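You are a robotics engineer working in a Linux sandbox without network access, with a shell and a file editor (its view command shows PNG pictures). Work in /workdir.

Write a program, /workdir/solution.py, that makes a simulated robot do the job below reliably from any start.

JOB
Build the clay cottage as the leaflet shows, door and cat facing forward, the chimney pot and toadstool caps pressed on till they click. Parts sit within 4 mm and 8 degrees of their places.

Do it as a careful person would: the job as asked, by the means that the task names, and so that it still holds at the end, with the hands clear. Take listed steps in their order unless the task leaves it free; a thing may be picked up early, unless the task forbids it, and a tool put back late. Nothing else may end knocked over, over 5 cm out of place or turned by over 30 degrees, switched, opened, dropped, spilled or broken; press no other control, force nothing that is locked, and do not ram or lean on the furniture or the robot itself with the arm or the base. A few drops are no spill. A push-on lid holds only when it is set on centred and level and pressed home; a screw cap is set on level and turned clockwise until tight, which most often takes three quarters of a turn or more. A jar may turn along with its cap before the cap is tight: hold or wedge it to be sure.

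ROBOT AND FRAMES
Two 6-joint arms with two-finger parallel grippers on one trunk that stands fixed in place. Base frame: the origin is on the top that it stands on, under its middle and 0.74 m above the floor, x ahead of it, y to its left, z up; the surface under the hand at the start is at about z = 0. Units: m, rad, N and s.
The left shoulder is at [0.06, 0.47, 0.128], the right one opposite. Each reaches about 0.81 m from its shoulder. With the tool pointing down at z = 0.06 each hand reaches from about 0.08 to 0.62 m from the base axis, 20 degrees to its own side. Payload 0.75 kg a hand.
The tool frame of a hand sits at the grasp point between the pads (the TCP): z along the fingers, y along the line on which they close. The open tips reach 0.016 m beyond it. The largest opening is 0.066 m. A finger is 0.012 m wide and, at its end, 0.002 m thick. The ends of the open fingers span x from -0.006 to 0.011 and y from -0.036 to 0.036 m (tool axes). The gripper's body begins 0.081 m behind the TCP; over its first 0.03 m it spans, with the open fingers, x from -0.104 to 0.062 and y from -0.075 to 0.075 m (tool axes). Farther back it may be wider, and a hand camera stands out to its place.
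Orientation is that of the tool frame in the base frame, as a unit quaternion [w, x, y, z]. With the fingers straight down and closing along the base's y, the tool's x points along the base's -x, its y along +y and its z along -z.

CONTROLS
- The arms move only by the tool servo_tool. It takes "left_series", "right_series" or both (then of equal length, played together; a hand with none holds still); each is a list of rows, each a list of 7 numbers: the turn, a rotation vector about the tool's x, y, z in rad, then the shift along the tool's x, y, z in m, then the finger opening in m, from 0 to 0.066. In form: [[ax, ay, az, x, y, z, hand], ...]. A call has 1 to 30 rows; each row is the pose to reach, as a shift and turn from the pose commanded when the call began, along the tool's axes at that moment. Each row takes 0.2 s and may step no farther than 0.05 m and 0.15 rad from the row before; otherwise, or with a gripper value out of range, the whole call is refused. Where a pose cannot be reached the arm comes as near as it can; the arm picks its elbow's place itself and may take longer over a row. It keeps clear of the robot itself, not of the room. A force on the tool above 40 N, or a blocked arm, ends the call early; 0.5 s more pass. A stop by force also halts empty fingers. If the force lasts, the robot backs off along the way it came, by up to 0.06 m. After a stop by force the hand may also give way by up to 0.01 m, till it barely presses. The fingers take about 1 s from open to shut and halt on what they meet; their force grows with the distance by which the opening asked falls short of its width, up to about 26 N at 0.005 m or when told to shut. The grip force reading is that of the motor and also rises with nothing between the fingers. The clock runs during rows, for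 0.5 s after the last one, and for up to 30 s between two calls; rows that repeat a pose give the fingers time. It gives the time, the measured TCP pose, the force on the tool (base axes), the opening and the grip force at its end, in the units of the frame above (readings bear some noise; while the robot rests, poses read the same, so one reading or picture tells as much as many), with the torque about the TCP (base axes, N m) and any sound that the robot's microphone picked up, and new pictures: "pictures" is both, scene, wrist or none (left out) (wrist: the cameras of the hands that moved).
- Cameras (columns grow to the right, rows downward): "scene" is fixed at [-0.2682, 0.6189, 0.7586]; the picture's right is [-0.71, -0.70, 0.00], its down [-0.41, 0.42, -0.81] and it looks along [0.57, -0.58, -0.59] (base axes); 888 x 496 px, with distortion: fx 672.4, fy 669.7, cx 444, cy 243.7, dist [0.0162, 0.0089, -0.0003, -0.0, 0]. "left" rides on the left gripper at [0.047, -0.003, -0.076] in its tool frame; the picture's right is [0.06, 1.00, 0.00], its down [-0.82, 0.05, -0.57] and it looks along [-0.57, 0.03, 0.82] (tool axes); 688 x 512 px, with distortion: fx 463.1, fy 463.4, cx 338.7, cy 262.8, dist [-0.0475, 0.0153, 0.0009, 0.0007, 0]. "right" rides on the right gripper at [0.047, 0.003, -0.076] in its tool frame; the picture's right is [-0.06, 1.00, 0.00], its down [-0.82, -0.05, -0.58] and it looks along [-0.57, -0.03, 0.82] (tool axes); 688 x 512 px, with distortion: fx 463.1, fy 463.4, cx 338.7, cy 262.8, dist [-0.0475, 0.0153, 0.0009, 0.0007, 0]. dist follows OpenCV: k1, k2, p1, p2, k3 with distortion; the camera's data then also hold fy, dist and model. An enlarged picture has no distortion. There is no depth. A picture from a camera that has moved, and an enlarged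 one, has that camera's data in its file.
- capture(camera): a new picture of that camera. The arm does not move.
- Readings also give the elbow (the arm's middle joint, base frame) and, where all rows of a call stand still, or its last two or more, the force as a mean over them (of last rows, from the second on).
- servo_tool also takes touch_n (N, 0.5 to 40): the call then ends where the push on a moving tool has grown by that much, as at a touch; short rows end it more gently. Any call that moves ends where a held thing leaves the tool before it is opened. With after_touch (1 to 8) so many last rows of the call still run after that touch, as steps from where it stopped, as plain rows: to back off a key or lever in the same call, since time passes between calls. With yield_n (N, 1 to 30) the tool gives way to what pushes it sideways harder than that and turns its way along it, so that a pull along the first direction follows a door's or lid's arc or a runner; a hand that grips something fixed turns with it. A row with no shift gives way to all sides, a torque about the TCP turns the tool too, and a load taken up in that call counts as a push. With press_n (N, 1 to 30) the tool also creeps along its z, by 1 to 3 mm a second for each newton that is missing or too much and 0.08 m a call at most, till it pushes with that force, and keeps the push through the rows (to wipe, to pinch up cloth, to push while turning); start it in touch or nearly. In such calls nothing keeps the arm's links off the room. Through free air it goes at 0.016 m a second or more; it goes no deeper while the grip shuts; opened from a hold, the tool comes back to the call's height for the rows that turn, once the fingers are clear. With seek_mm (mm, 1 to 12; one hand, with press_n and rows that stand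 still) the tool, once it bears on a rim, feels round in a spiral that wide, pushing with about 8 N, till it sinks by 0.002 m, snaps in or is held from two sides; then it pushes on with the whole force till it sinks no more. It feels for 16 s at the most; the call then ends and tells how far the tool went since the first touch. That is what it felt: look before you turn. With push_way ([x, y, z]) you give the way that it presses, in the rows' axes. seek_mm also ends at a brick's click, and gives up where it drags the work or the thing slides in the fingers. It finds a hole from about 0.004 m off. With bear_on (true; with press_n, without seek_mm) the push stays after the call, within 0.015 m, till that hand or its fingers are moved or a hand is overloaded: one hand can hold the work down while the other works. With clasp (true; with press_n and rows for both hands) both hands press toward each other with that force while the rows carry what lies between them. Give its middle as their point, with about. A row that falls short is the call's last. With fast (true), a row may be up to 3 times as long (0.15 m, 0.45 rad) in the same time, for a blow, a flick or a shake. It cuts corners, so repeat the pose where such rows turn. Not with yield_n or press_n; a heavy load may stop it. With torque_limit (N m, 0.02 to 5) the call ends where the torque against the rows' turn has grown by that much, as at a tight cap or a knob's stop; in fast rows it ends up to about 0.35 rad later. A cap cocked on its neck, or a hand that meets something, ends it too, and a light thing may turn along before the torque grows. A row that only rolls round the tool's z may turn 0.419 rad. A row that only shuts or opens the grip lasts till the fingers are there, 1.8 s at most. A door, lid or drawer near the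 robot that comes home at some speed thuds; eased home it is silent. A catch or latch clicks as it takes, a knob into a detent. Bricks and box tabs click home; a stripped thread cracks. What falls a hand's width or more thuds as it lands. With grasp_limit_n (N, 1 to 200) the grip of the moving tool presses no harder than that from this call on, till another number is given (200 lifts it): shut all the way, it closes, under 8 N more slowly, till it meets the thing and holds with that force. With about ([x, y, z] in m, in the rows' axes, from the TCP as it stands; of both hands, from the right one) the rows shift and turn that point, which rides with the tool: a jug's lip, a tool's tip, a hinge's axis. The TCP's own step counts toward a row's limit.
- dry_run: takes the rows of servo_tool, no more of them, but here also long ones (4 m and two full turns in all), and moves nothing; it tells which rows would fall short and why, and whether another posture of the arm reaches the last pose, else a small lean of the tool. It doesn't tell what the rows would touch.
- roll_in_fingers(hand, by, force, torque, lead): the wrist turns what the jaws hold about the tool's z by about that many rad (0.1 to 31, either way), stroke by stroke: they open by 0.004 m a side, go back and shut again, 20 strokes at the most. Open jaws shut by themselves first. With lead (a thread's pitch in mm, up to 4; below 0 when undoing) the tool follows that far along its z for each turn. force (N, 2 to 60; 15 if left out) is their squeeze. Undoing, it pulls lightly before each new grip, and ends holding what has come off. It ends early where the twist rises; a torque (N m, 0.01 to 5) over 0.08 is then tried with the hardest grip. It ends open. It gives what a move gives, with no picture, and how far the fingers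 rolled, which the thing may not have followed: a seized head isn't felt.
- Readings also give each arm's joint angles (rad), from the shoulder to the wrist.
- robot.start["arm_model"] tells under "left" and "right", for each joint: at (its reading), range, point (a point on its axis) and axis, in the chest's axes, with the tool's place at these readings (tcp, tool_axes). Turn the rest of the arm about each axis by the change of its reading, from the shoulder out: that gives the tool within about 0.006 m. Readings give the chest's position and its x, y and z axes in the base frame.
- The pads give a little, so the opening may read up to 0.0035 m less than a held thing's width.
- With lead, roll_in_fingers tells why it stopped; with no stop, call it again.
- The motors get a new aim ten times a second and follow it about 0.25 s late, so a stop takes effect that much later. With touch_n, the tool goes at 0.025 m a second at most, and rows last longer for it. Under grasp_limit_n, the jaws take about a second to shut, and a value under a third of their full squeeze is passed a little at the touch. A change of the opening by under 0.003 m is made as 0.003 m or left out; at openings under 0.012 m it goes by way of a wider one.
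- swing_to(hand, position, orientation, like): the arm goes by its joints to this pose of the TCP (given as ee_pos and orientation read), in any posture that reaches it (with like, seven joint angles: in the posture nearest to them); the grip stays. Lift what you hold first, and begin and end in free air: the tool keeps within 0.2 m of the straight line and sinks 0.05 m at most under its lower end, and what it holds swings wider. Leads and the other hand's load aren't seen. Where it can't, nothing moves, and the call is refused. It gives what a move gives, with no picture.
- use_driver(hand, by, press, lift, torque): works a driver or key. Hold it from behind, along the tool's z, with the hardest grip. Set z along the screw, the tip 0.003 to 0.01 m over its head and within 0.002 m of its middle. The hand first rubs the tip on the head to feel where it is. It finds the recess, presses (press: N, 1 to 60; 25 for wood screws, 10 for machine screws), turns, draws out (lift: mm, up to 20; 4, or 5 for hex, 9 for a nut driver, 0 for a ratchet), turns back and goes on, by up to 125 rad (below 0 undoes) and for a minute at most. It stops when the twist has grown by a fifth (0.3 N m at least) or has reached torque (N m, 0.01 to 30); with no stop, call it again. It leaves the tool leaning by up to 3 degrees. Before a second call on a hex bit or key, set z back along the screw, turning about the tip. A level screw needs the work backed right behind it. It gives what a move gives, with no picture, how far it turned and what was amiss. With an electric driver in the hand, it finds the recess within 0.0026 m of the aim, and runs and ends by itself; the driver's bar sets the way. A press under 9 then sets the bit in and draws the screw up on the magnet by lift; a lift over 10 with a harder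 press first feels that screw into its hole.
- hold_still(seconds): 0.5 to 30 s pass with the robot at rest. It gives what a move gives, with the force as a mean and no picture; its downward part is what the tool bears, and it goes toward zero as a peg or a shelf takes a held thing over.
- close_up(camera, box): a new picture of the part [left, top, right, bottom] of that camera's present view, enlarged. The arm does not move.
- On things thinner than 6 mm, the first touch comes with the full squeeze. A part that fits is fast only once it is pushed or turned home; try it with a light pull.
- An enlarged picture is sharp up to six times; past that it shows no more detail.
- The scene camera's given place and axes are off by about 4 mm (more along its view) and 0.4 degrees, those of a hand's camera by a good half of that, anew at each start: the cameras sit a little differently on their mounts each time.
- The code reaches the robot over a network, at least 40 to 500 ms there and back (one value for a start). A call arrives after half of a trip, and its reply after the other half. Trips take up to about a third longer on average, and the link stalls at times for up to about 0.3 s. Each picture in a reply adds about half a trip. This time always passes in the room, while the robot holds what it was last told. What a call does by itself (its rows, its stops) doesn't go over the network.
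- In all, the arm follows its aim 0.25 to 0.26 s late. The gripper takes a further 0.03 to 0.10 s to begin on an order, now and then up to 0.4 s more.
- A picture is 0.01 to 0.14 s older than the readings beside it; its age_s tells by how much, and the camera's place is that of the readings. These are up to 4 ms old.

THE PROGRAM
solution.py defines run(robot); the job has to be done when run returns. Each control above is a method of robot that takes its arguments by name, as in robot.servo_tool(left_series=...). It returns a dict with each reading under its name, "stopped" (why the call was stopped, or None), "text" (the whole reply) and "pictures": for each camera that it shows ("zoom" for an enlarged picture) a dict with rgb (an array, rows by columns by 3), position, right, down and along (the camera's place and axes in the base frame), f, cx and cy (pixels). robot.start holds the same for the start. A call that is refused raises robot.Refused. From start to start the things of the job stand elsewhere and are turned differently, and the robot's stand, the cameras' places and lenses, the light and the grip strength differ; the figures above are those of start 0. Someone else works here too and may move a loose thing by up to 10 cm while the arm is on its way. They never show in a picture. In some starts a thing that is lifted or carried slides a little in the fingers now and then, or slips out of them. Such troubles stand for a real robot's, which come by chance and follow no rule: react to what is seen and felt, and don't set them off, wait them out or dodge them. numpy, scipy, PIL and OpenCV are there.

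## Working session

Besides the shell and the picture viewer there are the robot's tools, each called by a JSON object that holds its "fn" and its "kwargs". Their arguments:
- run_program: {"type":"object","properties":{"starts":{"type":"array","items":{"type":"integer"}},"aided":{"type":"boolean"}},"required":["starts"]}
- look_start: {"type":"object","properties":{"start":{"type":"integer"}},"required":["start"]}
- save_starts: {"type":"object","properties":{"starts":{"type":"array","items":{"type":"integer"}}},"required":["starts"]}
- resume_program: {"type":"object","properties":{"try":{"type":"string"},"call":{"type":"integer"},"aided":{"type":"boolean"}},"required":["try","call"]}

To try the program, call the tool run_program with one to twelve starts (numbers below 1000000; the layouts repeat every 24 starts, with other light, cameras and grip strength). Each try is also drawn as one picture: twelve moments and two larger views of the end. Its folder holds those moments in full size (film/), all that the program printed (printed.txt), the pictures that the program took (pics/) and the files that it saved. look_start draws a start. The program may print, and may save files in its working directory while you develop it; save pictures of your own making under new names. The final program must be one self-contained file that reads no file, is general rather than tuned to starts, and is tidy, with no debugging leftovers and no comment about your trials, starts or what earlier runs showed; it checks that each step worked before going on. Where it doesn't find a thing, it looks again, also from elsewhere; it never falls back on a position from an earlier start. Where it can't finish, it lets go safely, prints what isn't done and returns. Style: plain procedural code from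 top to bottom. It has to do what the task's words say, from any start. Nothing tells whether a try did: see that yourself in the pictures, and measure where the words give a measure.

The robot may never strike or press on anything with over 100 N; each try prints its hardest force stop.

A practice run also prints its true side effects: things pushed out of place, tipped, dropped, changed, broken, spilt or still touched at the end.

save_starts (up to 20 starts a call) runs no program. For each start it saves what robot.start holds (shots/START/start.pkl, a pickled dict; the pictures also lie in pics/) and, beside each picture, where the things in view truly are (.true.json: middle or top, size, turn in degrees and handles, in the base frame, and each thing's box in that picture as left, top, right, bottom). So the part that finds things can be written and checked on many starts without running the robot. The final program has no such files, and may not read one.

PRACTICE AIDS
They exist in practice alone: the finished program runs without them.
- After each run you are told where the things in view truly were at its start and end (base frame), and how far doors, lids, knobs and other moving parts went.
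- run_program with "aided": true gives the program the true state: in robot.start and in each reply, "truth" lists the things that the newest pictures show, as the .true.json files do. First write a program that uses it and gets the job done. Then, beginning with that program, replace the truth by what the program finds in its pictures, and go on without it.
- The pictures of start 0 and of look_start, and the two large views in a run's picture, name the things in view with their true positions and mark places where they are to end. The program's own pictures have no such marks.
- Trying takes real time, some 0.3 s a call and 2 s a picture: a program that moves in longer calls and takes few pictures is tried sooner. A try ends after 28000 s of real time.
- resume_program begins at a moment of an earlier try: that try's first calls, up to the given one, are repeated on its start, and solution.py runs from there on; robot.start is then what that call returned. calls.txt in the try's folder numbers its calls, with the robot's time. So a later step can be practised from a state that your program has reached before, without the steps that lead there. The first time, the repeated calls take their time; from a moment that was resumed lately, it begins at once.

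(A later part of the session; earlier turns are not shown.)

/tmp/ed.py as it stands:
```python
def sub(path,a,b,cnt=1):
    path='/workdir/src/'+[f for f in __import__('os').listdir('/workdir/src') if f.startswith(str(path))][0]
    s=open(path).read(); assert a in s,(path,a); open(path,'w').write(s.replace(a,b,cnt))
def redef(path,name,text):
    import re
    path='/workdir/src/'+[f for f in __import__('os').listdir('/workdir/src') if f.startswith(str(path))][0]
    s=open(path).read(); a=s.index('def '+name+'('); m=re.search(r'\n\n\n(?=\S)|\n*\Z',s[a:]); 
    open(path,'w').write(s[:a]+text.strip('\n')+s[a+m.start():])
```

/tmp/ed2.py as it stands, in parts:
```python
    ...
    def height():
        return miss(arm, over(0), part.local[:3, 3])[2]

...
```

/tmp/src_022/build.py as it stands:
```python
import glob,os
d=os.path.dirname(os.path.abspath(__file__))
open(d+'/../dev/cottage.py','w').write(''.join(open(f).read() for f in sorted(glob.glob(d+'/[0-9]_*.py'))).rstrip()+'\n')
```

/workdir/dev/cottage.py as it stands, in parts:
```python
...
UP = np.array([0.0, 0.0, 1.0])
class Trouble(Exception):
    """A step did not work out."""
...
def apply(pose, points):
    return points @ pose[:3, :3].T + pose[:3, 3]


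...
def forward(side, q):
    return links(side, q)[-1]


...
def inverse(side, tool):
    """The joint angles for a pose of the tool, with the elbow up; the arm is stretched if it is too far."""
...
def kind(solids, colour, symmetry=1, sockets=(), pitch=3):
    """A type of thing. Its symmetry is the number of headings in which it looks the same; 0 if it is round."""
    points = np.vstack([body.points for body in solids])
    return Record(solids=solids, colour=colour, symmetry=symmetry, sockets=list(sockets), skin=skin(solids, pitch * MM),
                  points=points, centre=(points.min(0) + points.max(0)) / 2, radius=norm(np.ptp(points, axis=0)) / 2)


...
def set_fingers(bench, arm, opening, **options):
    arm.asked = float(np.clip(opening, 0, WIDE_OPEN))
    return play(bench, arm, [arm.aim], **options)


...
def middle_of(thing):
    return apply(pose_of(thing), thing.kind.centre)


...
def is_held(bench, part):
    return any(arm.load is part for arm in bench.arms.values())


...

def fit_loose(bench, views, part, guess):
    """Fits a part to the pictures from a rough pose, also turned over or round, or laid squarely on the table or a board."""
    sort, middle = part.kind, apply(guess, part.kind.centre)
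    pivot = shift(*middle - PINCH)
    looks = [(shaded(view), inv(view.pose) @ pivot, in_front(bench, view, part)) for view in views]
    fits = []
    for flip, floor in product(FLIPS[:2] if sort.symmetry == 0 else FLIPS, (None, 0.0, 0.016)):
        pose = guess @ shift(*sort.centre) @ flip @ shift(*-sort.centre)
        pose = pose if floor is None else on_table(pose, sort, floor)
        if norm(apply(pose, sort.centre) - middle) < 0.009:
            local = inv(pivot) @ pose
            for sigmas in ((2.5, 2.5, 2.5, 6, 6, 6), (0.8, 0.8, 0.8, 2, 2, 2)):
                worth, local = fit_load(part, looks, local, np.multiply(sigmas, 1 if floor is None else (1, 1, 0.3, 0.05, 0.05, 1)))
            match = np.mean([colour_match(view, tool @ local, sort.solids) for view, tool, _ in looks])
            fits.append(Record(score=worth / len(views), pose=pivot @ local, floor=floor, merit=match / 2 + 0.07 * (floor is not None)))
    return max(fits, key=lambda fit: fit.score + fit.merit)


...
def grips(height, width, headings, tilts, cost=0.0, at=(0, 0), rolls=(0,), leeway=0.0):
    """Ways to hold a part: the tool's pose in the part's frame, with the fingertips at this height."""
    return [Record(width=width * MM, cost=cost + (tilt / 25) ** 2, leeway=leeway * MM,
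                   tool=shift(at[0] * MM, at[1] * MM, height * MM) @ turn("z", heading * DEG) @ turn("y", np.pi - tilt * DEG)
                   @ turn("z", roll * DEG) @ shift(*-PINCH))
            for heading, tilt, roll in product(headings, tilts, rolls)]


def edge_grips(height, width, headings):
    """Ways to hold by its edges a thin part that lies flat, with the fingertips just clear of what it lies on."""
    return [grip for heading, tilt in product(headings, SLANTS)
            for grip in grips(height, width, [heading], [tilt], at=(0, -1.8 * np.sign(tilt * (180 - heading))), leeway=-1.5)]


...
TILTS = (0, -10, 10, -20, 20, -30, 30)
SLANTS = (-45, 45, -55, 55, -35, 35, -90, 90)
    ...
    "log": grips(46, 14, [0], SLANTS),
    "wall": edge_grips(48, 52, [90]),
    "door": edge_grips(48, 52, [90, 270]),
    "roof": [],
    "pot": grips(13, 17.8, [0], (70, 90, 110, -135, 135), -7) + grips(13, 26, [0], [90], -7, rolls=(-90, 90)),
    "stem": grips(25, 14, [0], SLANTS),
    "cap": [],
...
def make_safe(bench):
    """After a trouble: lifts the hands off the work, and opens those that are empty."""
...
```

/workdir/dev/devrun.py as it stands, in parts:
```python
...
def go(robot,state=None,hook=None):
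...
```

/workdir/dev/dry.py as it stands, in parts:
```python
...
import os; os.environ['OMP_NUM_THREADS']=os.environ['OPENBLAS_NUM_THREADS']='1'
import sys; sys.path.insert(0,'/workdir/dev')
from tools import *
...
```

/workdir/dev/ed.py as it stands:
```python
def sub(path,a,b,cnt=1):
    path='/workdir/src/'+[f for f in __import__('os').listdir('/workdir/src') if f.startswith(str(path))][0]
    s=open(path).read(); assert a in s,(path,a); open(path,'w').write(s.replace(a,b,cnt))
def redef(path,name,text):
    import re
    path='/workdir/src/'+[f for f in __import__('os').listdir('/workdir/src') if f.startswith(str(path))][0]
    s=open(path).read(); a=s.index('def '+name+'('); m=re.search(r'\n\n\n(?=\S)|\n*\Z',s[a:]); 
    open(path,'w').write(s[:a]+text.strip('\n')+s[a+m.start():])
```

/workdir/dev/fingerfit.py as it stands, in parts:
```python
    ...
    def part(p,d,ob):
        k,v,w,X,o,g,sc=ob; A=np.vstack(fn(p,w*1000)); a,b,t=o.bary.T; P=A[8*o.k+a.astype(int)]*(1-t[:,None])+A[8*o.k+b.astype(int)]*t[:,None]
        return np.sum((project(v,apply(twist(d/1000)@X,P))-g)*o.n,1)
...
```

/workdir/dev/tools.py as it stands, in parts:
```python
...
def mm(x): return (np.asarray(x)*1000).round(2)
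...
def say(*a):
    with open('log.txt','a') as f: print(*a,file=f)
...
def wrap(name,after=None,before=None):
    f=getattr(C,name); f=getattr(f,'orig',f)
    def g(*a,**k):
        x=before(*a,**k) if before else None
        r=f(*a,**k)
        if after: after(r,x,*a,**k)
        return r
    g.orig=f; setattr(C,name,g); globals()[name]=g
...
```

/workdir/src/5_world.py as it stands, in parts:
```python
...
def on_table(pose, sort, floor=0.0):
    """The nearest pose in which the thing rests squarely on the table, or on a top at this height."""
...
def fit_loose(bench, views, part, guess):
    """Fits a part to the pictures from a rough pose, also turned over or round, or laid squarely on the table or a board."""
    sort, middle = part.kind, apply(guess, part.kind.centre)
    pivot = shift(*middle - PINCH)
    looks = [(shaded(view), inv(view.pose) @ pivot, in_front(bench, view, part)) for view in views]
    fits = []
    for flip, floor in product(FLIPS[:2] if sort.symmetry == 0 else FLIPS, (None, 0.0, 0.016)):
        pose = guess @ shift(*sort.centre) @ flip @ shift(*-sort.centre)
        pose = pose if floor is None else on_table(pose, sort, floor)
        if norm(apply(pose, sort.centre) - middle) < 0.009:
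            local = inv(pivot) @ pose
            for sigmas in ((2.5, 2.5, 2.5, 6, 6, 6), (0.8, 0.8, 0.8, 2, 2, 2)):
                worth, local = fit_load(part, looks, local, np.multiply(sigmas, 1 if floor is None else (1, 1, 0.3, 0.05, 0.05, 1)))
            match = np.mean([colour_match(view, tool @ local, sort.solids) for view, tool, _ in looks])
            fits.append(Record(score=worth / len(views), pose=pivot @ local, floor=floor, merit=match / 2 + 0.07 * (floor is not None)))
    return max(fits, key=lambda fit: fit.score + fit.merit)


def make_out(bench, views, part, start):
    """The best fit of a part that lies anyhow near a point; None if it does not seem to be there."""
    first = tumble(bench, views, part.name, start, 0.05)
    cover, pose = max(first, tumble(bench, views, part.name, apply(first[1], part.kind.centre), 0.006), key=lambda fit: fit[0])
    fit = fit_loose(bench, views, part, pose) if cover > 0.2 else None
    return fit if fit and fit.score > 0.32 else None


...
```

```bash
cd /workdir; cat > /tmp/e.py <<'EOF'
import sys; sys.path.insert(0,'/workdir/dev')
from ed import *
sub(5,'if norm(apply(pose, sort.centre) - middle) < 0.009:','if norm(apply(pose, sort.centre) - middle) < 0.014:')
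sub(5,'''            fits.append(Record(score=worth / len(views), pose=pivot @ local, floor=floor, merit=match / 2 + 0.07 * (floor is not None)))
''','''            pose = pivot @ local
            square = floor is not None and norm(apply(on_table(pose, sort, floor), sort.points) - apply(pose, sort.points), axis=1).min() < 0.003
            square = square and abs(pose[2, :3]).max() > 0.9986 or square and sort.symmetry == 0 and abs(pose[2, 2]) < 0.05
            fits.append(Record(score=worth / len(views), pose=pose, floor=floor if square else None, merit=match / 2 + 0.1 * square))
''')
sub(5,'''            square = floor is not None and norm(apply(on_table(pose, sort, floor), sort.points) - apply(pose, sort.points), axis=1).min() < 0.003
            square = square and abs(pose[2, :3]).max() > 0.9986 or square and sort.symmetry == 0 and abs(pose[2, 2]) < 0.05
''','''            square = floor is not None and abs((on_table(pose, sort, floor) - pose)[2, 2:] / (0.05, 0.003)).max() < 1 and abs(pose[2, :2]).min() < 0.05
''')
sub(5,'fit.score > 0.32 else None','fit.score > 0.3 else None')
sub(6,'"wall": edge_grips(48, 52, [90]),','"wall": grips(59, 6, [0], TILTS, 3) + edge_grips(48, 52, [90]),')
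sub(6,'"door": edge_grips(48, 52, [90, 270]),','"door": grips(59, 6, [0, 180], TILTS, 3) + edge_grips(48, 52, [90, 270]),')
sub(6,'"stem": grips(25, 14, [0], SLANTS),','"stem": grips(27, 14, [0], TILTS + SLANTS),')
EOF
python3 /tmp/e.py; python3 src/build.py; grep -n "def on_table" -A 10 src/5_world.py | head -12; cat dev/dry.py
```

```text
169:def on_table(pose, sort, floor=0.0):
170-    """The nearest pose in which the thing rests squarely on the table, or on a top at this height."""
171-    axis = np.argmax(abs(pose[2, :3]))
172-    up = pose[:3, axis] * np.sign(pose[2, axis])
173-    rotation = Rotation.from_rotvec(np.cross(up, UP)).as_matrix() @ pose[:3, :3]
174-    if sort.symmetry == 0 and axis < 2:
175-        rotation = (turn("z", np.arctan2(pose[1, 2], pose[0, 2])) @ turn("y", np.pi / 2))[:3, :3]
176-    middle = apply(pose, sort.centre) - rotation @ sort.centre
177-    return frame(rotation, np.r_[middle[:2], floor - (sort.points @ rotation[2]).min()])
178-
179-
"""Planner test without the simulator."""
import os; os.environ['OMP_NUM_THREADS']=os.environ['OPENBLAS_NUM_THREADS']='1'
import sys; sys.path.insert(0,'/workdir/dev')
from tools import *
st=pickle.load(open('/workdir/shots/0/start.pkl','rb'))
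def world(s):
    b=Record(robot=Record(Refused=KeyError),arms={k:new_arm(k,st) for k in('left','right')},things=[],clicks=0); note(b,st)
    for a in b.arms.values(): a.aim=a.local
    T=truth(s); rnd=np.random.default_rng(s); g=lambda n:[t for t in T if t['name']==n]
    at=lambda t:shift(*t['centre'][:2])@turn('z',t['yaw']*DEG)
    new_thing(b,'lawn',at(g('cottage lawn')[0])); d=g('blue door wall')[0]['centre']
    for n,p in (('rack',shift(d[0],d[1]+.08575)),('stand',shift(d[0]+.005,d[1]-.372)@turn('z',np.pi))):
        t=new_thing(b,n,p)
        for pl in t.kind.sockets:
            if pl.holds: new_thing(b,pl.holds,pl.seat,t,pl)
    new_thing(b,'leaflet',shift(d[0]+.276,d[1]-.167))
    for n,k,c in (('cottage roof','roof',1),('battery tea light','light',1),('cat figure','cat',1),('toadstool stem','stem',2),('toadstool cap','cap',2),('chimney pot','pot',1)):
        L=[at(t) for t in g(n)]
        for i in range(c):
            if i<len(L): p=L[i]
            else: p=anywhere(b,rnd,.045)
            new_thing(b,k,p@resting_poses(k,False)[0] if k=='pot' else p).known_way_round=True
    return b
def anywhere(b,rnd,room,*ign):
    pts=obstacles(b,*ign); pts=pts[pts[:,2]<.15]
    while 1:
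        xy=rnd.uniform([.02,-.5],[.44,-.0])
        if norm(pts[:,:2]-xy,axis=1).min()>room and norm(xy-[.06,-.47])>.17: return shift(*xy)@turn('z',rnd.uniform(0,6.28))
def swing_(b,a,tool):
    a.q=inverse(a.side,tool); a.local=a.aim=forward(a.side,a.q)
    if norm(a.local-tool)>1e-3 or joint_room(a.q)<0: b.out.append('!unreach')
def glide_(b,a,goal,*x,**k): swing_(b,a,goal)
def fingers_(b,a,w,**k): a.asked=w; a.opening=w if w else b.w-.001
def play_(b,a,*x,**k): b.clicks+=1; return {}
C.swing=swing_; C.glide=glide_; C.set_fingers=fingers_; C.sight=lambda *a:True; C.play=play_; C.snap=lambda *a:None; C.update_base=lambda *a:None; C.observe_part=lambda *a:None
def ap(r,x,b,part,*a):
    b.w=r[0].grip.width; b.out.append('%s%s%d:%.0f%s'%(part.name,r[0].arm.side[0].upper(),round(np.degrees(np.arccos(-r[0].grip.tool[2,2]))),r[0].cost,'' if r[2] is a[1] else '>'+(r[1].name if r[1] else 'table')))
wrap('plan_step',ap)
def step(b,names):
    h,p,part=open_places(b,names)[0]
    try: C.work(b,names)
    except Trouble as e:
        b.out.append('FAIL(%s)'%e); part=part or C.next_part(b,p.holds); part.holder,part.local,part.seat,part.clicked=h,p.seat,p,True
        for a in b.arms.values(): a.load=None; a.asked=WIDE_OPEN
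if __name__=='__main__':
  for s in map(int,sys.argv[1:]):
    b=world(s); b.out=[]; t0=time.time()
    for k in range(3):
        names=sum(STAGES[:k+1],())
        while open_places(b,names) and len(b.out)<50: step(b,names)
        try: C.inspect(b)
        except Trouble as e: b.out.append('FAIL(%s)'%e)
    print(s,'%.0fs'%(time.time()-t0),' '.join(o for o in b.out if '>' in o or ':' not in o or int(o.split(':')[1])>7),flush=True)
```

```bash
cd /workdir; cat > /tmp/e.py <<'EOF'
import sys; sys.path.insert(0,'/workdir/dev')
from ed import *
sub(5,'''            pose = pivot @ local
            square = floor is not None and abs((on_table(pose, sort, floor) - pose)[2, 2:] / (0.05, 0.003)).max() < 1 and abs(pose[2, :2]).min() < 0.05
            fits.append(Record(score=worth / len(views), pose=pose, floor=floor if square else None, merit=match / 2 + 0.1 * square))
''','''            square = floor is not None and rests_on(pivot @ local, sort, floor)
            fits.append(Record(score=worth / len(views), pose=pivot @ local, floor=floor if square else None, merit=match / 2 + 0.1 * square))
''')
sub(5,'''def fit_loose(''','''def rests_on(pose, sort, floor):
    """Tells whether a part lies about squarely on a top at this height."""
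    change = on_table(pose, sort, floor) - pose
    return abs(change[:3, 0 if sort.symmetry else 2:3]).max() < 0.05 and abs(apply(change, sort.centre)[2]) < 0.003


def fit_loose(''')
EOF
python3 /tmp/e.py; python3 src/build.py
cat > dev/drops.py <<'EOF'
"""Practice only: lets parts slip out in mid-carry, to try the recovery."""
from tools import *
def hook(b):
    st=int(os.getcwd().split('start')[-1]); rnd=np.random.default_rng(st+1000); swing0=C.swing
    quota={'light':[1],'log':[0,1,0,0],'door':[0],'wall':[1,0,0],'roof':[1],'pot':[1],'stem':[0,1],'cap':[0,1],'cat':[1],'fence':[0,1]}
    goal={}; carry0=C.carry; build0=C.build; inspect0=C.inspect; junk=[]
    def carry(bench,part,holder,place):
        if id(part) not in goal: goal[id(part)]=[holder,place,quota[part.name].pop(0)]
        goal['last']=part
        return carry0(bench,part,holder,place)
    C.carry=carry
    def swing(bench,arm,tool):
        p=arm.load
        if p is None or not goal[id(p)][2] or norm(tool[:2,3]-arm.local[:2,3])<.03: return swing0(bench,arm,tool)
        q1=inverse(arm.side,tool)-arm.offsets; goal[id(p)][2]=0
        f=min(rnd.uniform(.05,1.25),1)
        swing0(bench,arm,forward(arm.side,arm.q+f*(q1-arm.q)+arm.offsets))
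        C.set_fingers(bench,arm,p.width+.012); C.set_fingers(bench,arm,0); say('DROP',p.name,round(f,2),mm(middle_of(p)))
        raise Trouble('dropped on purpose')
    C.swing=swing
    def build(bench,names):
        for k in range(4):
            try: return build0(bench,names)
            except Trouble as e:
                p=goal['last']; say(' TROUBLE GAVE UP',p.name,e)
                if is_held(bench,p) or p.name=='roof': raise
                C.make_safe(bench); C.inspect=lambda b:None
                if p.holder is None and not p.lost:
                    j=Record(**vars(p)); j.name='junk'; bench.things.append(j)
                p.holder,p.seat=goal[id(p)][:2]; p.local=p.seat.seat; p.clicked=True; p.lost=False
    C.build=build
    wrap('make_out',lambda r,x,bench,views,part,start: say('    OUT',part.name,mm(start).round(),r and ('%.2f'%r.score,r.floor,mm(apply(r.pose,part.kind.centre)).round(),'tilt %.0f'%np.degrees(np.arccos(r.pose[2,2].clip(-1,1))))))
EOF
cat > solution.py <<'EOF'
import sys; sys.path.insert(0,'/workdir/dev')
import devrun, drops
def run(robot): devrun.go(robot,None,drops.hook)
EOF
(timeout 560 python3 dev/dry.py 0 4 10 19 22 > /tmp/d1.txt 2>&1 &); timeout 560 python3 dev/dry.py 1 2 11 9 23 > /tmp/d2.txt 2>&1; while pgrep -f dev/dry.py >/dev/null; do sleep 2; done; cat /tmp/d1.txt /tmp/d2.txt | cut -c1-260
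```

```text
0 101s roofL10:2>table fenceR40:8
4 129s lightL0:3>table wallL30:9 wallL0:3>rack wallL0:2>rack roofL0:2>table potR75:10 fenceR40:8 fenceL0:3>rack
10 147s lightL0:3>table wallL30:9 wallL0:3>rack wallL0:2>rack roofL30:11 potR75:9 catR0:4>table catR10:12 fenceL0:3>rack fenceL0:3>rack
19 95s lightR10:9 wallL20:8 wallL20:10 wallL0:2>rack catR10:10 fenceL0:3>rack
1 90s lightR20:11 wallL0:3>rack wallL30:10 wallL0:2>rack roofL0:2>table fenceL40:12
2 92s lightL20:11 wallL30:9 wallL30:10 wallL0:2>rack potR75:9 fenceL0:3>rack
11 136s lightL0:3>table wallL0:3>rack wallL0:3>rack wallL0:2>rack roofL0:2>table potR55:8 fenceL0:3>rack fenceL0:3>rack
9 138s wallL30:9 wallL20:8 wallL0:2>rack roofL20:9 potR90:12>table fenceL0:3>rack
23 96s lightL20:11 wallL0:3>rack wallL0:2>rack fenceR40:8 fenceL0:3>rack
```

{"fn": "run_program", "kwargs": {"starts": [0,1,2,4,10,11]}}

```text
start 0: the program ran to its end; ended at 387 s after 118 calls; force stops 0; side effects: none; picture: runs/031_start0/film.png
truly, at the start (base frame, m): cottage lawn middle [0.162, -0.131, 0.008], turned 13.0 degrees; battery tea light middle [0.14, 0.02, 0.018], turned 72.0 degrees; blue door wall middle [0.215, 0.004, 0.039], turned 0.0 degrees; window wall middle [0.215, 0.039, 0.039], turned 0.0 degrees; window wall middle [0.215, 0.073, 0.039], turned 0.0 degrees; window wall middle [0.215, 0.107, 0.039], turned 0.0 degrees; corner log middle [0.196, -0.346, 0.039], turned -90.0 degrees; corner log middle [0.196, -0.39, 0.039], turned -90.0 degrees; corner log middle [0.244, -0.346, 0.039], turned -90.0 degrees; corner log middle [0.244, -0.39, 0.039], turned -90.0 degrees; cottage roof middle [0.383, 0.071, 0.028], turned -69.0 degrees; toadstool stem middle [0.392, -0.391, 0.023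], turned 164.0 degrees; toadstool stem middle [0.221, -0.26, 0.023], turned 39.0 degrees; picket fence middle [0.215, 0.175, 0.024], turned 0.0 degrees; picket fence middle [0.215, 0.141, 0.024], turned 0.0 degrees; cat figure middle [0.329, -0.238, 0.026], turned 105.0 degrees
truly, at the end (base frame, m): cottage lawn middle [0.162, -0.131, 0.008], turned 13.0 degrees; battery tea light middle [0.124, -0.024, 0.018], turned 4.0 degrees; blue door wall middle [0.215, 0.004, 0.039], turned 0.0 degrees; window wall middle [0.215, 0.039, 0.039], turned 0.0 degrees; window wall middle [0.215, 0.073, 0.039], turned 0.0 degrees; window wall middle [0.215, 0.107, 0.039], turned 0.0 degrees; corner log middle [0.196, -0.346, 0.039], turned -90.0 degrees; corner log middle [0.196, -0.39, 0.039], turned -90.0 degrees; corner log middle [0.244, -0.346, 0.039], turned -90.0 degrees; corner log middle [0.244, -0.39, 0.039], turned -90.0 degrees; cottage roof middle [0.383, 0.071, 0.028], turned -69.0 degrees; toadstool stem middle [0.392, -0.391, 0.023], turned 164.0 degrees; toadstool stem middle [0.221, -0.26, 0.023], turned 39.0 degrees; picket fence middle [0.215, 0.175, 0.024], turned 0.0 degrees; picket fence middle [0.215, 0.141, 0.024], turned 0.0 degrees; cat figure middle [0.329, -0.238, 0.026], turned 105.0 degrees
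Stopping, because no hand can carry the light to its place
Not done: door, wall, wall, wall, fence, fence, log, log, log, log, roof, cap, cap, cat, pot, light, stem, stem
calls 118 clock 386.7

start 1: the program ran to its end; ended at 2928 s after 1582 calls; force stops 0; side effects: none; picture: runs/031_start1/film.png
truly, at the start (base frame, m): cottage lawn middle [0.335, -0.113, 0.008], turned -101.0 degrees; battery tea light middle [0.099, 0.131, 0.018], turned 47.0 degrees; blue door wall middle [0.215, 0.054, 0.039], turned 0.0 degrees; window wall middle [0.215, 0.089, 0.039], turned 0.0 degrees; window wall middle [0.215, 0.123, 0.039], turned 0.0 degrees; window wall middle [0.215, 0.157, 0.039], turned 0.0 degrees; corner log middle [0.196, -0.296, 0.039], turned -90.0 degrees; corner log middle [0.196, -0.34, 0.039], turned -90.0 degrees; corner log middle [0.244, -0.296, 0.039], turned -90.0 degrees; corner log middle [0.244, -0.34, 0.039], turned -90.0 degrees; cottage roof middle [0.35, 0.252, 0.028], turned 146.0 degrees; toadstool stem middle [0.329, -0.249, 0.023], turned 116.0 degrees; toadstool stem middle [0.255, -0.444, 0.023], turned -103.0 degrees; picket fence middle [0.215, 0.225, 0.024], turned 0.0 degrees; picket fence middle [0.215, 0.191, 0.024], turned 0.0 degrees; cat figure middle [0.021, -0.147, 0.026], turned 128.0 degrees
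truly, at the end (base frame, m): cottage lawn middle [0.335, -0.112, 0.008], turned -101.0 degrees; battery tea light middle [0.326, -0.033, 0.034], turned 53.0 degrees; blue door wall middle [0.215, 0.054, 0.039], turned 0.0 degrees; window wall middle [0.215, 0.089, 0.039], turned 0.0 degrees; window wall middle [0.215, 0.123, 0.039], turned 0.0 degrees; window wall middle [0.215, 0.157, 0.039], turned 0.0 degrees; corner log middle [0.196, -0.296, 0.039], turned -90.0 degrees; corner log middle [0.193, -0.027, 0.007], turned -18.0 degrees; corner log middle [0.244, -0.296, 0.039], turned -90.0 degrees; corner log middle [0.244, -0.34, 0.039], turned -90.0 degrees; cottage roof middle [0.35, 0.252, 0.028], turned 146.0 degrees; toadstool stem middle [0.329, -0.249, 0.023], turned 116.0 degrees; toadstool stem middle [0.255, -0.444, 0.023], turned -103.0 degrees; picket fence middle [0.215, 0.225, 0.024], turned 0.0 degrees; picket fence middle [0.215, 0.191, 0.024], turned 0.0 degrees; cat figure middle [0.021, -0.147, 0.026], turned 128.0 degrees
Stopping, because the tries are used up
Not done: door, wall, wall, wall, fence, fence, log, log, log, log, roof, cap, cap, cat, pot, stem, stem
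calls 1582 clock 2928.2

start 2: the program ran to its end; ended at 1720 s after 827 calls; force stops 0; side effects: none; picture: runs/031_start2/film.png
truly, at the start (base frame, m): cottage lawn middle [0.267, -0.117, 0.008], turned -86.0 degrees; battery tea light middle [0.349, 0.201, 0.018], turned 86.0 degrees; blue door wall middle [0.215, 0.054, 0.039], turned 0.0 degrees; window wall middle [0.215, 0.089, 0.039], turned 0.0 degrees; window wall middle [0.215, 0.123, 0.039], turned 0.0 degrees; window wall middle [0.215, 0.157, 0.039], turned 0.0 degrees; corner log middle [0.196, -0.296, 0.039], turned -90.0 degrees; corner log middle [0.196, -0.34, 0.039], turned -90.0 degrees; corner log middle [0.244, -0.296, 0.039], turned -90.0 degrees; corner log middle [0.244, -0.34, 0.039], turned -90.0 degrees; cottage roof middle [0.355, 0.062, 0.028], turned -78.0 degrees; toadstool stem middle [-0.01, -0.246, 0.023], turned 115.0 degrees; toadstool stem middle [0.406, -0.224, 0.023], turned -111.0 degrees; picket fence middle [0.215, 0.225, 0.024], turned 0.0 degrees; picket fence middle [0.215, 0.191, 0.024], turned 0.0 degrees; cat figure middle [0.331, -0.32, 0.026], turned -19.0 degrees
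truly, at the end (base frame, m): cottage lawn middle [0.266, -0.116, 0.008], turned -86.0 degrees; blue door wall middle [0.243, -0.093, 0.039], turned -87.0 degrees; window wall middle [0.277, -0.054, 0.039], turned 4.0 degrees; corner log middle [0.241, -0.057, 0.039], turned -131.0 degrees; corner log middle [0.246, -0.129, 0.039], turned -75.0 degrees; corner log middle [0.313, -0.052, 0.039], turned -121.0 degrees; cottage roof middle [0.279, -0.091, 0.094], turned -86.0 degrees; toadstool stem middle [-0.01, -0.246, 0.023], turned 115.0 degrees; toadstool stem middle [0.406, -0.224, 0.023], turned -111.0 degrees; picket fence middle [0.215, 0.225, 0.024], turned 0.0 degrees; picket fence middle [0.215, 0.191, 0.024], turned 0.0 degrees; cat figure middle [0.331, -0.32, 0.026], turned -19.0 degrees; chimney pot middle [0.108, 0.002, 0.009], turned 84.0 degrees; toadstool cap middle [0.451, -0.368, 0.009], turned -140.0 degrees; toadstool cap middle [0.385, -0.348, 0.009], turned 159.0 degrees; orange t-shirt middle [0.288, 0.585, 0.022], its own corners (two of the hem, then the upper outer ends) [[0.338, 0.608, 0.003], [0.284, 0.579, 0.002], [0.256, 0.647, 0.001], [0.332, 0.47, 0.002]], the middle of its top edge [0.243, 0.55, 0.002], 22% lying open
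Stopping, because there is no free way for the right hand
Not done: fence, fence, cap, cap, cat, pot, stem, stem
calls 827 clock 1720.1

start 4: the program ran to its end; ended at 2325 s after 1229 calls; force stops 0; side effects: none; picture: runs/031_start4/film.png
truly, at the start (base frame, m): cottage lawn middle [0.31, -0.127, 0.008], turned -74.0 degrees; battery tea light middle [0.032, 0.167, 0.018], turned 60.0 degrees; blue door wall middle [0.215, 0.054, 0.039], turned 0.0 degrees; window wall middle [0.215, 0.089, 0.039], turned 0.0 degrees; window wall middle [0.215, 0.123, 0.039], turned 0.0 degrees; window wall middle [0.215, 0.157, 0.039], turned 0.0 degrees; corner log middle [0.196, -0.296, 0.039], turned -90.0 degrees; corner log middle [0.196, -0.34, 0.039], turned -90.0 degrees; corner log middle [0.244, -0.296, 0.039], turned -90.0 degrees; corner log middle [0.244, -0.34, 0.039], turned -90.0 degrees; cottage roof middle [0.472, 0.22, 0.028], turned 151.0 degrees; toadstool stem middle [0.354, -0.412, 0.023], turned -175.0 degrees; toadstool stem middle [0.381, -0.276, 0.023], turned 43.0 degrees; picket fence middle [0.215, 0.225, 0.024], turned 0.0 degrees; picket fence middle [0.215, 0.191, 0.024], turned 0.0 degrees; cat figure middle [0.164, -0.187, 0.026], turned -27.0 degrees
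truly, at the end (base frame, m): cottage lawn middle [0.31, -0.127, 0.008], turned -74.0 degrees; blue door wall middle [0.282, -0.11, 0.039], turned -74.0 degrees; window wall middle [0.352, -0.089, 0.039], turned -74.0 degrees; window wall middle [0.307, -0.065, 0.039], turned 16.0 degrees; corner log middle [0.273, -0.075, 0.039], turned -118.0 degrees; corner log middle [0.342, -0.054, 0.039], turned -134.0 degrees; cottage roof middle [0.318, -0.099, 0.094], turned -74.0 degrees; toadstool stem middle [0.412, -0.12, 0.007], turned -41.0 degrees; picket fence middle [0.255, -0.16, 0.024], turned 106.0 degrees; picket fence middle [0.232, -0.081, 0.024], turned -74.0 degrees; cat figure middle [0.28, -0.207, 0.031], turned -74.0 degrees; chimney pot middle [0.357, -0.126, 0.12], turned 73.0 degrees; toadstool cap middle [0.354, -0.318, 0.009], turned 138.0 degrees; toadstool cap middle [0.334, -0.195, 0.052], turned -1.0 degrees; orange t-shirt middle [0.288, 0.585, 0.022], its own corners (two of the hem, then the upper outer ends) [[0.338, 0.608, 0.003], [0.284, 0.579, 0.002], [0.256, 0.647, 0.001], [0.332, 0.47, 0.002]], the middle of its top edge [0.243, 0.55, 0.002], 22% lying open; button box middle [0.275, -0.651, 0.014], turned -85.0 degrees
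The cottage is built.
calls 1229 clock 2325.1

start 10: the program ran to its end; ended at 3540 s after 1738 calls; force stops 0; side effects: none; picture: runs/031_start10/film.png
truly, at the start (base frame, m): cottage lawn middle [0.317, -0.099, 0.008], turned 90.0 degrees; battery tea light middle [0.108, 0.156, 0.018], turned 131.0 degrees; blue door wall middle [0.215, 0.054, 0.039], turned 0.0 degrees; window wall middle [0.215, 0.089, 0.039], turned 0.0 degrees; window wall middle [0.215, 0.123, 0.039], turned 0.0 degrees; window wall middle [0.215, 0.157, 0.039], turned 0.0 degrees; corner log middle [0.196, -0.296, 0.039], turned -90.0 degrees; corner log middle [0.196, -0.34, 0.039], turned -90.0 degrees; corner log middle [0.244, -0.296, 0.039], turned -90.0 degrees; corner log middle [0.244, -0.34, 0.039], turned -90.0 degrees; cottage roof middle [0.366, 0.199, 0.028], turned 112.0 degrees; toadstool stem middle [0.131, -0.154, 0.023], turned 32.0 degrees; toadstool stem middle [0.319, -0.293, 0.023], turned 64.0 degrees; picket fence middle [0.215, 0.225, 0.024], turned 0.0 degrees; picket fence middle [0.215, 0.191, 0.024], turned 0.0 degrees; cat figure middle [0.381, -0.249, 0.026], turned -89.0 degrees
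truly, at the end (base frame, m): cottage lawn middle [0.318, -0.099, 0.008], turned 90.0 degrees; battery tea light middle [0.303, -0.123, 0.023], turned 32.0 degrees; blue door wall middle [0.34, -0.125, 0.039], turned 90.0 degrees; window wall middle [0.266, -0.124, 0.039], turned -90.0 degrees; window wall middle [0.303, -0.16, 0.039], turned 0.0 degrees; window wall middle [0.303, -0.088, 0.039], turned 0.0 degrees; corner log middle [0.266, -0.088, 0.039], turned 0.0 degrees; corner log middle [0.338, -0.089, 0.039], turned -90.0 degrees; corner log middle [0.266, -0.16, 0.039], turned -151.0 degrees; cottage roof middle [0.302, -0.124, 0.094], turned 90.0 degrees; toadstool stem middle [0.297, -0.024, 0.023], turned -154.0 degrees; toadstool stem middle [0.314, -0.027, 0.028], turned -108.0 degrees; picket fence middle [0.38, -0.083, 0.024], turned 90.0 degrees; picket fence middle [0.38, -0.165, 0.024], turned 90.0 degrees; cat figure middle [0.368, -0.031, 0.031], turned 91.0 degrees; chimney pot middle [0.21, -0.158, 0.013], turned 124.0 degrees
The cottage is built.
calls 1738 clock 3540.2

start 11: the program crashed; ended at 3299 s after 1373 calls; force stops 0; side effects: none; picture: runs/031_start11/film.png
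truly, at the start (base frame, m): cottage lawn middle [0.305, -0.116, 0.008], turned 104.0 degrees; battery tea light middle [0.054, 0.264, 0.018], turned 78.0 degrees; blue door wall middle [0.215, 0.054, 0.039], turned 0.0 degrees; window wall middle [0.215, 0.089, 0.039], turned 0.0 degrees; window wall middle [0.215, 0.123, 0.039], turned 0.0 degrees; window wall middle [0.215, 0.157, 0.039], turned 0.0 degrees; corner log middle [0.196, -0.296, 0.039], turned -90.0 degrees; corner log middle [0.244, -0.296, 0.039], turned -90.0 degrees; corner log middle [0.244, -0.34, 0.039], turned -90.0 degrees; cottage roof middle [0.399, 0.154, 0.028], turned 178.0 degrees; toadstool stem middle [0.327, -0.357, 0.023], turned 135.0 degrees; toadstool stem middle [0.158, -0.2, 0.023], turned 3.0 degrees; picket fence middle [0.215, 0.225, 0.024], turned 0.0 degrees; picket fence middle [0.215, 0.191, 0.024], turned 0.0 degrees; cat figure middle [0.404, -0.499, 0.026], turned 160.0 degrees; chimney pot middle [0.089, -0.303, 0.009], turned 45.0 degrees
truly, at the end (base frame, m): cottage lawn middle [0.305, -0.115, 0.008], turned 104.0 degrees; blue door wall middle [0.335, -0.134, 0.039], turned 104.0 degrees; window wall middle [0.074, 0.061, 0.026], turned -29.0 degrees; window wall middle [0.305, -0.178, 0.039], turned 14.0 degrees; window wall middle [0.288, -0.107, 0.039], turned 14.0 degrees; corner log middle [0.253, -0.117, 0.039], turned -88.0 degrees; corner log middle [0.34, -0.17, 0.039], turned -121.0 degrees; corner log middle [0.323, -0.1, 0.039], turned -69.0 degrees; corner log middle [0.27, -0.187, 0.039], turned -124.0 degrees; cottage roof middle [0.297, -0.143, 0.094], turned 104.0 degrees; toadstool stem middle [0.32, -0.21, 0.023], turned 100.0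 degrees; toadstool stem middle [0.283, -0.047, 0.028], turned -174.0 degrees; picket fence middle [0.215, 0.225, 0.024], turned 0.0 degrees; picket fence middle [0.215, 0.191, 0.024], turned 0.0 degrees; cat figure middle [0.404, -0.499, 0.026], turned 160.0 degrees; chimney pot middle [0.259, -0.116, 0.12], turned -46.0 degrees
calls 1373 clock 3298.6
Traceback (most recent call last):
  File "solution.py", line 3, in run
    def run(robot): devrun.go(robot,None,drops.hook)
                    ~~~~~~~~~^^^^^^^^^^^^^^^^^^^^^^^
  File "/workdir/dev/devrun.py", line 16, in go
    try: C.run(R)
         ~~~~~^^^
  File "/workdir/dev/cottage.py", line 1947, in run
    build(bench, sum(STAGES[:stage + 1], ()))
    ~~~~~^^^^^^^^^^^^^^^^^^^^^^^^^^^^^^^^^^^^
  File "/workdir/dev/drops.py", line 23, in build
    try: return build0(bench,names)
                ~~~~~~^^^^^^^^^^^^^
  File "/workdir/dev/cottage.py", line 1904, in build
    work(bench, names)
    ~~~~^^^^^^^^^^^^^^
  File "/workdir/dev/tools.py", line 53, in g
    r=f(*a,**k)
  File "/workdir/dev/cottage.py", line 1868, in work
    carry(bench, next_part(bench, place.holds), holder, place)
                 ~~~~~~~~~^^^^^^^^^^^^^^^^^^^^
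  File "/workdir/dev/cottage.py", line 1856, in next_part
    return min(parts, key=lambda part: (not is_held(bench, part), norm(middle_of(part) - SHOULDER["right"])))
ValueError: min() iterable argument is empty
```

```bash
cd /workdir; cat > dev/story.sh <<'EOF'
#!/bin/bash
# story.sh DIR [width]: drops, finds and troubles of a try, repeats folded
grep "DROP\|TROUBLE\|OUT \|lower False\|^ plan" /workdir/runs/$1/log.txt | sed -E 's/ +/ /g; s/the //g; s/np.float64//g; s/array//g; s/ TROUBLE //; s/ cpu.*//; s/ cost / /; s/\.[], ]/ /g' | grep -v "on purpose\|has left fingers" | awk '/^DROP/{on=1} /^ plan/{if(!on)next; $0=" plan "$2" "$3" "$4" g"$6" "$8} {k=$0; sub(/^#[0-9]+ /,"",k); if(n[k]++<2) printf "%s;",$0}' | sed 's/DROP/\nDROP/g' | cut -c1-${2:-330}; echo
EOF
for s in 0 1 2; do echo "== $s"; bash dev/story.sh 031_start$s 420; done
```

```text
== 0

DROP light 0.68 [128.14 -70.66 72.72]; OUT light [132 -66 18  ('0.40', None, ([135  -65  22 ), 'tilt 123');#56 no hand can carry light to its place; OUT light [132 -67 18  ('0.37', None, ([138  -64  22 ), 'tilt 116');#64 no hand can carry light to its place; OUT light [132 -66 18  ('0.34', None, ([137  -65  23 ), 'tilt 116'); plan light left 23.3 g90.0 None;#75 light is not where it was; OUT light [132 -66 18  ('0.36

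== 1

DROP light 0.79 [322.58 -31.29 120.7 ]; OUT light [325 -28 18  ('0.43', None, ([328  -27  20 ), 'tilt 127'); plan light left 23.4 g90.0 None;#59 light is not where it was; OUT light [325 -28 18  ('0.45', None, ([327  -27  22 ), 'tilt 125'); plan light left 18.6 g90.0 None;#72 light is not where it was; OUT light [325 -28 18  ('0.46', None, ([327  -27  21 ), 'tilt 126'); plan light left 19.2 g90.0 None; OUT light [325

== 2

DROP light 0.51 [345.62 55.99 117.4 ]; OUT light [254 34 18  ('0.54', 0.0, ([249  37  19 ), 'tilt 88'); plan light left 18.7 g90.0 None; plan light right 9.4 g35.0 None; plan light right 6.4 g0.0 lawn; plan log right 2.5 g0.0 lawn; plan log right 2.1 g0.0 lawn;
DROP log 0.48 [ 255.68 -177.41 110.74]; OUT log [553 -47 34  None; OUT log [224 23 34  None; OUT log [ 260 -178 34  None; OUT log [229 46 34  None; OUT log [ 192 -335 34  None; OUT log [ 520 -212 34  ('0.38', None, ([ 505  -211  51 ), 'tilt 89'); plan log right 2.1 g0.0 lawn; plan log right 1.7 g0.0 lawn;#287 no hand can carry log to its place; OUT log [ 273 -120 34  ('0.69', 0.016, ([ 264  -143  23 ), 'tilt 90'); pl
DROP wall 0.95 [302.89 -80.14 119.26]; OUT wall [ 322 -104 34  None; OUT wall [ 332 -244 34  None; OUT wall [ 365 -263 34  None; OUT wall [ 414 -142 34  None; OUT wall [347 -97 34  ('0.60', None, ([316  -88  34 ), 'tilt 62'); plan wall right 10.1 g45.0 rack; plan wall right 5.2 g45.0 rack; plan wall left 9.0 g20.0 lawn; plan wall left 9.5 g20.0 lawn; plan wall left 2.0 g0.0 rack; plan wall right 4.5 g20.0 lawn; plan 
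DROP roof 0.52 [314.26 -12.55 132.85]; OUT roof [288 -20 28  ('0.65', None, ([293  -6  51 ), 'tilt 47'); plan roof left 2.8 g20.0 None; plan roof left 0.9 g20.0 None; plan roof right 2.7 g10.0 lawn; plan pot left 5.6 g45.0 roof;
DROP pot 0.45 [ 200.87 -172.55 152.46]; OUT pot [ 143 -253 13  ('0.62', 0.0, ([ 143  -254  13 ), 'tilt 180'); plan pot right 32.7 g135.0 None; plan pot right 15.6 g135.0 None; plan pot right 23.6 g135.0 None; plan pot right 31.6 g135.0 None; plan pot right 39.6 g135.0 None;GAVE UP pot there is no free way for right hand;
```

```bash
cd /workdir; sed -i 's/| grep -v "on purpose/| grep -v " None$" | grep -v "on purpose/' dev/story.sh; sed -i 's/grep -v " None\$"/grep -v "OUT.* None$"/' dev/story.sh; for s in 4 10 11; do echo "== $s"; bash dev/story.sh 031_start$s 400; done; grep -h "GAVE UP" runs/031_*/log.txt | cut -c1-100
```

```text
== 4

DROP light 0.05 [ 39.95 155.29 118.75]; OUT light [ 41 153 18  ('0.46', 0.0, ([ 41  152  20 ), 'tilt 1'); plan light left 2.4 g0.0 None; plan light right 6.5 g0.0 lawn; plan log right 2.5 g0.0 lawn; plan log right 2.1 g0.0 lawn;
DROP log 0.21 [ 230.52 -247.16 102.8 ]; OUT log [ 229 -245 34  ('0.61', 0.0, ([ 236  -237  6 ), 'tilt 90'); plan log right 2.2 g10.0 lawn; plan log right 1.8 g0.0 lawn; plan log right 17.9 g90.0 None; plan log right 10.2 g55.0 lawn; plan door right 6.2 g10.0 lawn; plan wall left 9.1 g30.0 lawn;
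DROP wall 0.22 [231.16 44.73 126.84]; OUT wall [105 18 34  ('0.37', 0.0, ([99  36  3 ), 'tilt 90'); plan wall right 28.9 g90.0 None; plan wall right 13.9 g55.0 rack; plan wall right 5.8 g20.0 lawn; plan wall left 2.7 g0.0 rack; plan wall right 4.6 g20.0 lawn; plan wall left 2.0 g0.0 rack; plan wall right 4.5 g20.0 lawn; plan roof left 2.0 g10.0 None;
DROP roof 0.51 [353.03 114.31 68.21]; OUT roof [317 119 28  ('0.68', 0.0, ([344  120  27 ), 'tilt 0'); plan roof left 2.0 g0.0 None; plan roof right 2.8 g10.0 lawn; plan pot right 16.8 g75.0 roof;
DROP pot 0.79 [ 292 -106.91 168.73]; OUT pot [ 41 -116 13  ('0.71', 0.0, ([ 40  -113  10 ), 'tilt 90'); plan pot right 4.9 g45.0 roof; plan stem right 3.4 g10.0 lawn; plan stem right 4.1 g20.0 lawn;
DROP stem 1 [ 374.56 -174.57 115.77]; OUT stem [ 407 -131 23  ('0.52', 0.0, ([ 412  -125  6 ), 'tilt 90');#841 no hand can carry stem to its place; OUT stem [ 409 -129 23  ('0.53', 0.0, ([ 413  -124  6 ), 'tilt 90');#849 no hand can carry stem to its place; OUT stem [ 408 -129 23  ('0.54', 0.0, ([ 413  -124  6 ), 'tilt 90'); OUT stem [ 408 -129 23  ('0.52', 0.0, ([ 413  -125  7 ), 'tilt 90'); OUT 
DROP cap 0.2 [ 349.49 -322.92 53.38]; OUT cap [ 527 -182 9  ('0.38', None, ([ 474  -204  47 ), 'tilt 23');#936 no hand can carry cap to its place; OUT cap [ 490 -205 9  ('0.36', None, ([ 475  -203  47 ), 'tilt 19');#945 no hand can carry cap to its place; OUT cap [ 490 -206 9  ('0.40', None, ([ 475  -204  46 ), 'tilt 20'); OUT cap [ 490 -205 9  ('0.37', None, ([ 475  -203  46 ), 'tilt 20'); OUT ca
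DROP cat 0.72 [ 245.64 -198.81 76.16]; OUT cat [ 220 -243 27  ('0.51', 0.0, ([ 230  -236  11 ), 'tilt 91'); plan cat right 11.1 g45.0 lawn;#1017 there is no free way for right hand; plan cat right 10.5 g45.0 lawn;#1019 there is no free way for right hand; plan cat right 2.3 g45.0 None; plan cat right 5.0 g20.0 lawn; plan fence right 7.9 g40.0 lawn; plan fence left 3.2 g0.0 rack;
DROP fence 0.38 [229.54 156.5 74.64]; OUT fence [224 151 19  ('0.63', None, ([224  149  20 ), 'tilt 100'); plan fence right 32.5 g55.0 lawn;#1168 fence may have slid in fingers; plan fence right 3.3 g45.0 rack; plan fence right 6.7 g30.0 lawn; plan fence right 2.1 g31.0 lawn;

== 10

DROP light 0.16 [118.36 131.37 90.42]; OUT light [118 132 18  ('0.43', 0.0, ([118  131  19 ), 'tilt 2'); plan light right 10.6 g20.0 lawn; plan log right 2.4 g0.0 lawn; plan log right 2.0 g0.0 lawn;
DROP log 0.69 [ 250.87 -203.95 94.34]; OUT log [ 280 -250 34  ('0.63', 0.0, ([ 289  -247  7 ), 'tilt 90'); plan log right 2.0 g0.0 lawn; plan log right 1.9 g0.0 lawn; plan log right 12.2 g55.0 lawn; plan door right 6.2 g20.0 lawn; plan wall left 9.0 g30.0 lawn;
DROP wall 1 [ 269.01 -123.91 131.48];#361 wall is nowhere to be seen;#453 wall is nowhere to be seen;GAVE UP wall wall is nowhere to be seen; plan wall left 2.7 g0.0 rack; plan wall right 4.8 g20.0 lawn; plan wall left 2.0 g0.0 rack;#797 wall may have slid in fingers; plan wall left 1.0 g1.0 rack; plan wall right 4.7 g20.0 lawn;#833 something keeps fingers from wall; plan wall right 5.5 g10.0 lawn
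DROP roof 1 [144.06 -45.01 128.73]; OUT roof [145 -61 28  ('0.65', 0.0, ([146  -49  27 ), 'tilt 1'); plan roof right 1.9 g0.0 lawn; plan pot right 5.2 g45.0 roof;
DROP pot 1 [274.44 -92.2 215.88]; OUT pot [ 214 -159 13  ('0.61', 0.0, ([ 213  -158  12 ), 'tilt 179');#977 no hand can carry pot to its place; OUT pot [ 214 -158 13  ('0.61', 0.0, ([ 213  -158  12 ), 'tilt 180'); plan pot right 32.2 g135.0 None;#989 there is no free way for right hand; plan pot right 40.2 g135.0 None;#990 there is no free way for right hand; plan pot right 48.2 g135.0 None; plan 
DROP stem 0.95 [262.22 -41.21 79.13]; OUT stem [283 -38 23  ('0.68', 0.016, ([286  -37  21 ), 'tilt 90');#1045 no hand can carry stem to its place; OUT stem [283 -37 23  ('0.69', 0.016, ([286  -37  21 ), 'tilt 90');#1063 no hand can carry stem to its place; OUT stem [283 -38 23  ('0.68', 0.016, ([286  -37  21 ), 'tilt 90'); OUT stem [283 -37 23  ('0.68', 0.016, ([286  -37  21 ), 'tilt 90');GAVE UP
DROP cap 0.54 [ 363.92 -257.79 215.6 ]; OUT cap [ 349 -313 9  ('0.72', None, ([ 348  -314  19 ), 'tilt 9'); plan cap right 4.1 g10.0 stem;#1176 cap may have slid in fingers; plan cap right 2.2 g15.0 stem;#1202 cap is not where it was put; OUT cap [259 -43 9  ('0.68', None, ([256  -48  32 ), 'tilt 3'); plan cap left 10.2 g20.0 stem; plan cap left 1.7 g17.0 stem;#1233 cap may have slid in fingers; p
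DROP cat 0.73 [216.88 -48.29 183.44]; OUT cat [ 164 -209 27  ('0.43', None, ([ 151  -210  11 ), 'tilt 90'); plan cat right 10.9 g45.0 None; plan cat right 2.8 g46.0 None; plan cat right 15.9 g10.0 lawn; plan fence left 3.2 g0.0 rack; plan fence right 4.4 g10.0 lawn; plan fence left 3.2 g0.0 rack;
DROP fence 0.15 [223.16 199.32 71.1 ]; OUT fence [230 218 19  ('0.43', 0.016, ([221  202  34 ), 'tilt 1'); plan fence left 2.6 g0.0 rack; plan fence right 6.1 g10.0 lawn;

== 11

DROP light 0.39 [ 80.71 148.35 75.79]; OUT light [ 69 143 18  ('0.41', 0.0, ([ 70  141  16 ), 'tilt 3'); plan light right 10.8 g20.0 lawn; plan log right 2.4 g0.0 lawn; plan log right 1.9 g0.0 lawn;
DROP log 0.73 [ 249.83 -215.87 92.92]; OUT log [ 156 -194 34  ('0.67', 0.0, ([ 155  -184  7 ), 'tilt 90'); plan log right 2.0 g0.0 lawn; plan log right 1.8 g0.0 lawn;#201 no hand can carry log to its place; OUT log [ 151 -193 34  ('0.66', 0.0, ([ 155  -184  7 ), 'tilt 90');#210 no hand can carry log to its place; OUT log [ 151 -193 34  ('0.65', 0.0, ([ 155  -185  8 ), 'tilt 90'); OUT log [ 151 -19
DROP wall 0.31 [220.42 9.14 131.34];#441 wall is nowhere to be seen;#537 wall is nowhere to be seen;GAVE UP wall wall is nowhere to be seen; plan wall left 2.6 g0.0 rack; plan wall right 4.8 g20.0 lawn; plan wall left 2.0 g0.0 rack; plan wall right 4.8 g20.0 lawn; plan roof left 1.9 g0.0 None;
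DROP roof 0.15 [370.08 138.27 58.65]; OUT roof [356 139 28  ('0.64', 0.0, ([358  132  29 ), 'tilt 1'); plan roof left 1.8 g0.0 None; plan roof right 2.3 g10.0 lawn; plan pot right 11.1 g90.0 roof;
DROP pot 0.17 [ 132.77 -301.89 44.51]; OUT pot [ 156 -349 13  ('0.40', None, ([ 155  -348  9 ), 'tilt 143'); plan pot right 31.4 g110.0 None;#1081 pot may have slid in fingers; plan pot right 1.7 g64.0 roof; lower False; plan pot right 1.7 g64.0 roof; lower False;#1165 pot is not where it was put; OUT pot [ 111 -115 13  ('0.71', 0.0, ([ 110  -113  8 ), 'tilt 90'); plan pot right 6.8 g55.0 None; pl
DROP stem 0.53 [ 347.67 -202.05 192.68]; OUT stem [ 320 -207 23  ('0.66', 0.016, ([ 319  -208  22 ), 'tilt 90'); plan stem right 11.0 g45.0 lawn;#1339 no hand can carry stem to its place; OUT stem [ 320 -208 23  ('0.66', 0.016, ([ 319  -208  23 ), 'tilt 90');#1349 no hand can carry stem to its place; OUT stem [ 320 -208 23  ('0.64', 0.016, ([ 319  -208  23 ), 'tilt 90'); OUT stem [ 321 -208 23  ('

 TROUBLE GAVE UP light no hand can carry the light to its place
 TROUBLE GAVE UP light the light is not where it was
 TROUBLE GAVE UP log the tries are used up
 TROUBLE GAVE UP wall the wall is nowhere to be seen
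 TROUBLE GAVE UP pot there is no free way for the right hand
 TROUBLE GAVE UP stem no hand can carry the stem to its place
 TROUBLE GAVE UP cap no hand can carry the cap to its place
 TROUBLE GAVE UP wall the wall is nowhere to be seen
 TROUBLE GAVE UP stem no hand can carry the stem to its place
 TROUBLE GAVE UP pot there is no free way for the right hand
 TROUBLE GAVE UP stem no hand can carry the stem to its place
 TROUBLE GAVE UP cap no hand can carry the cap to its place
```

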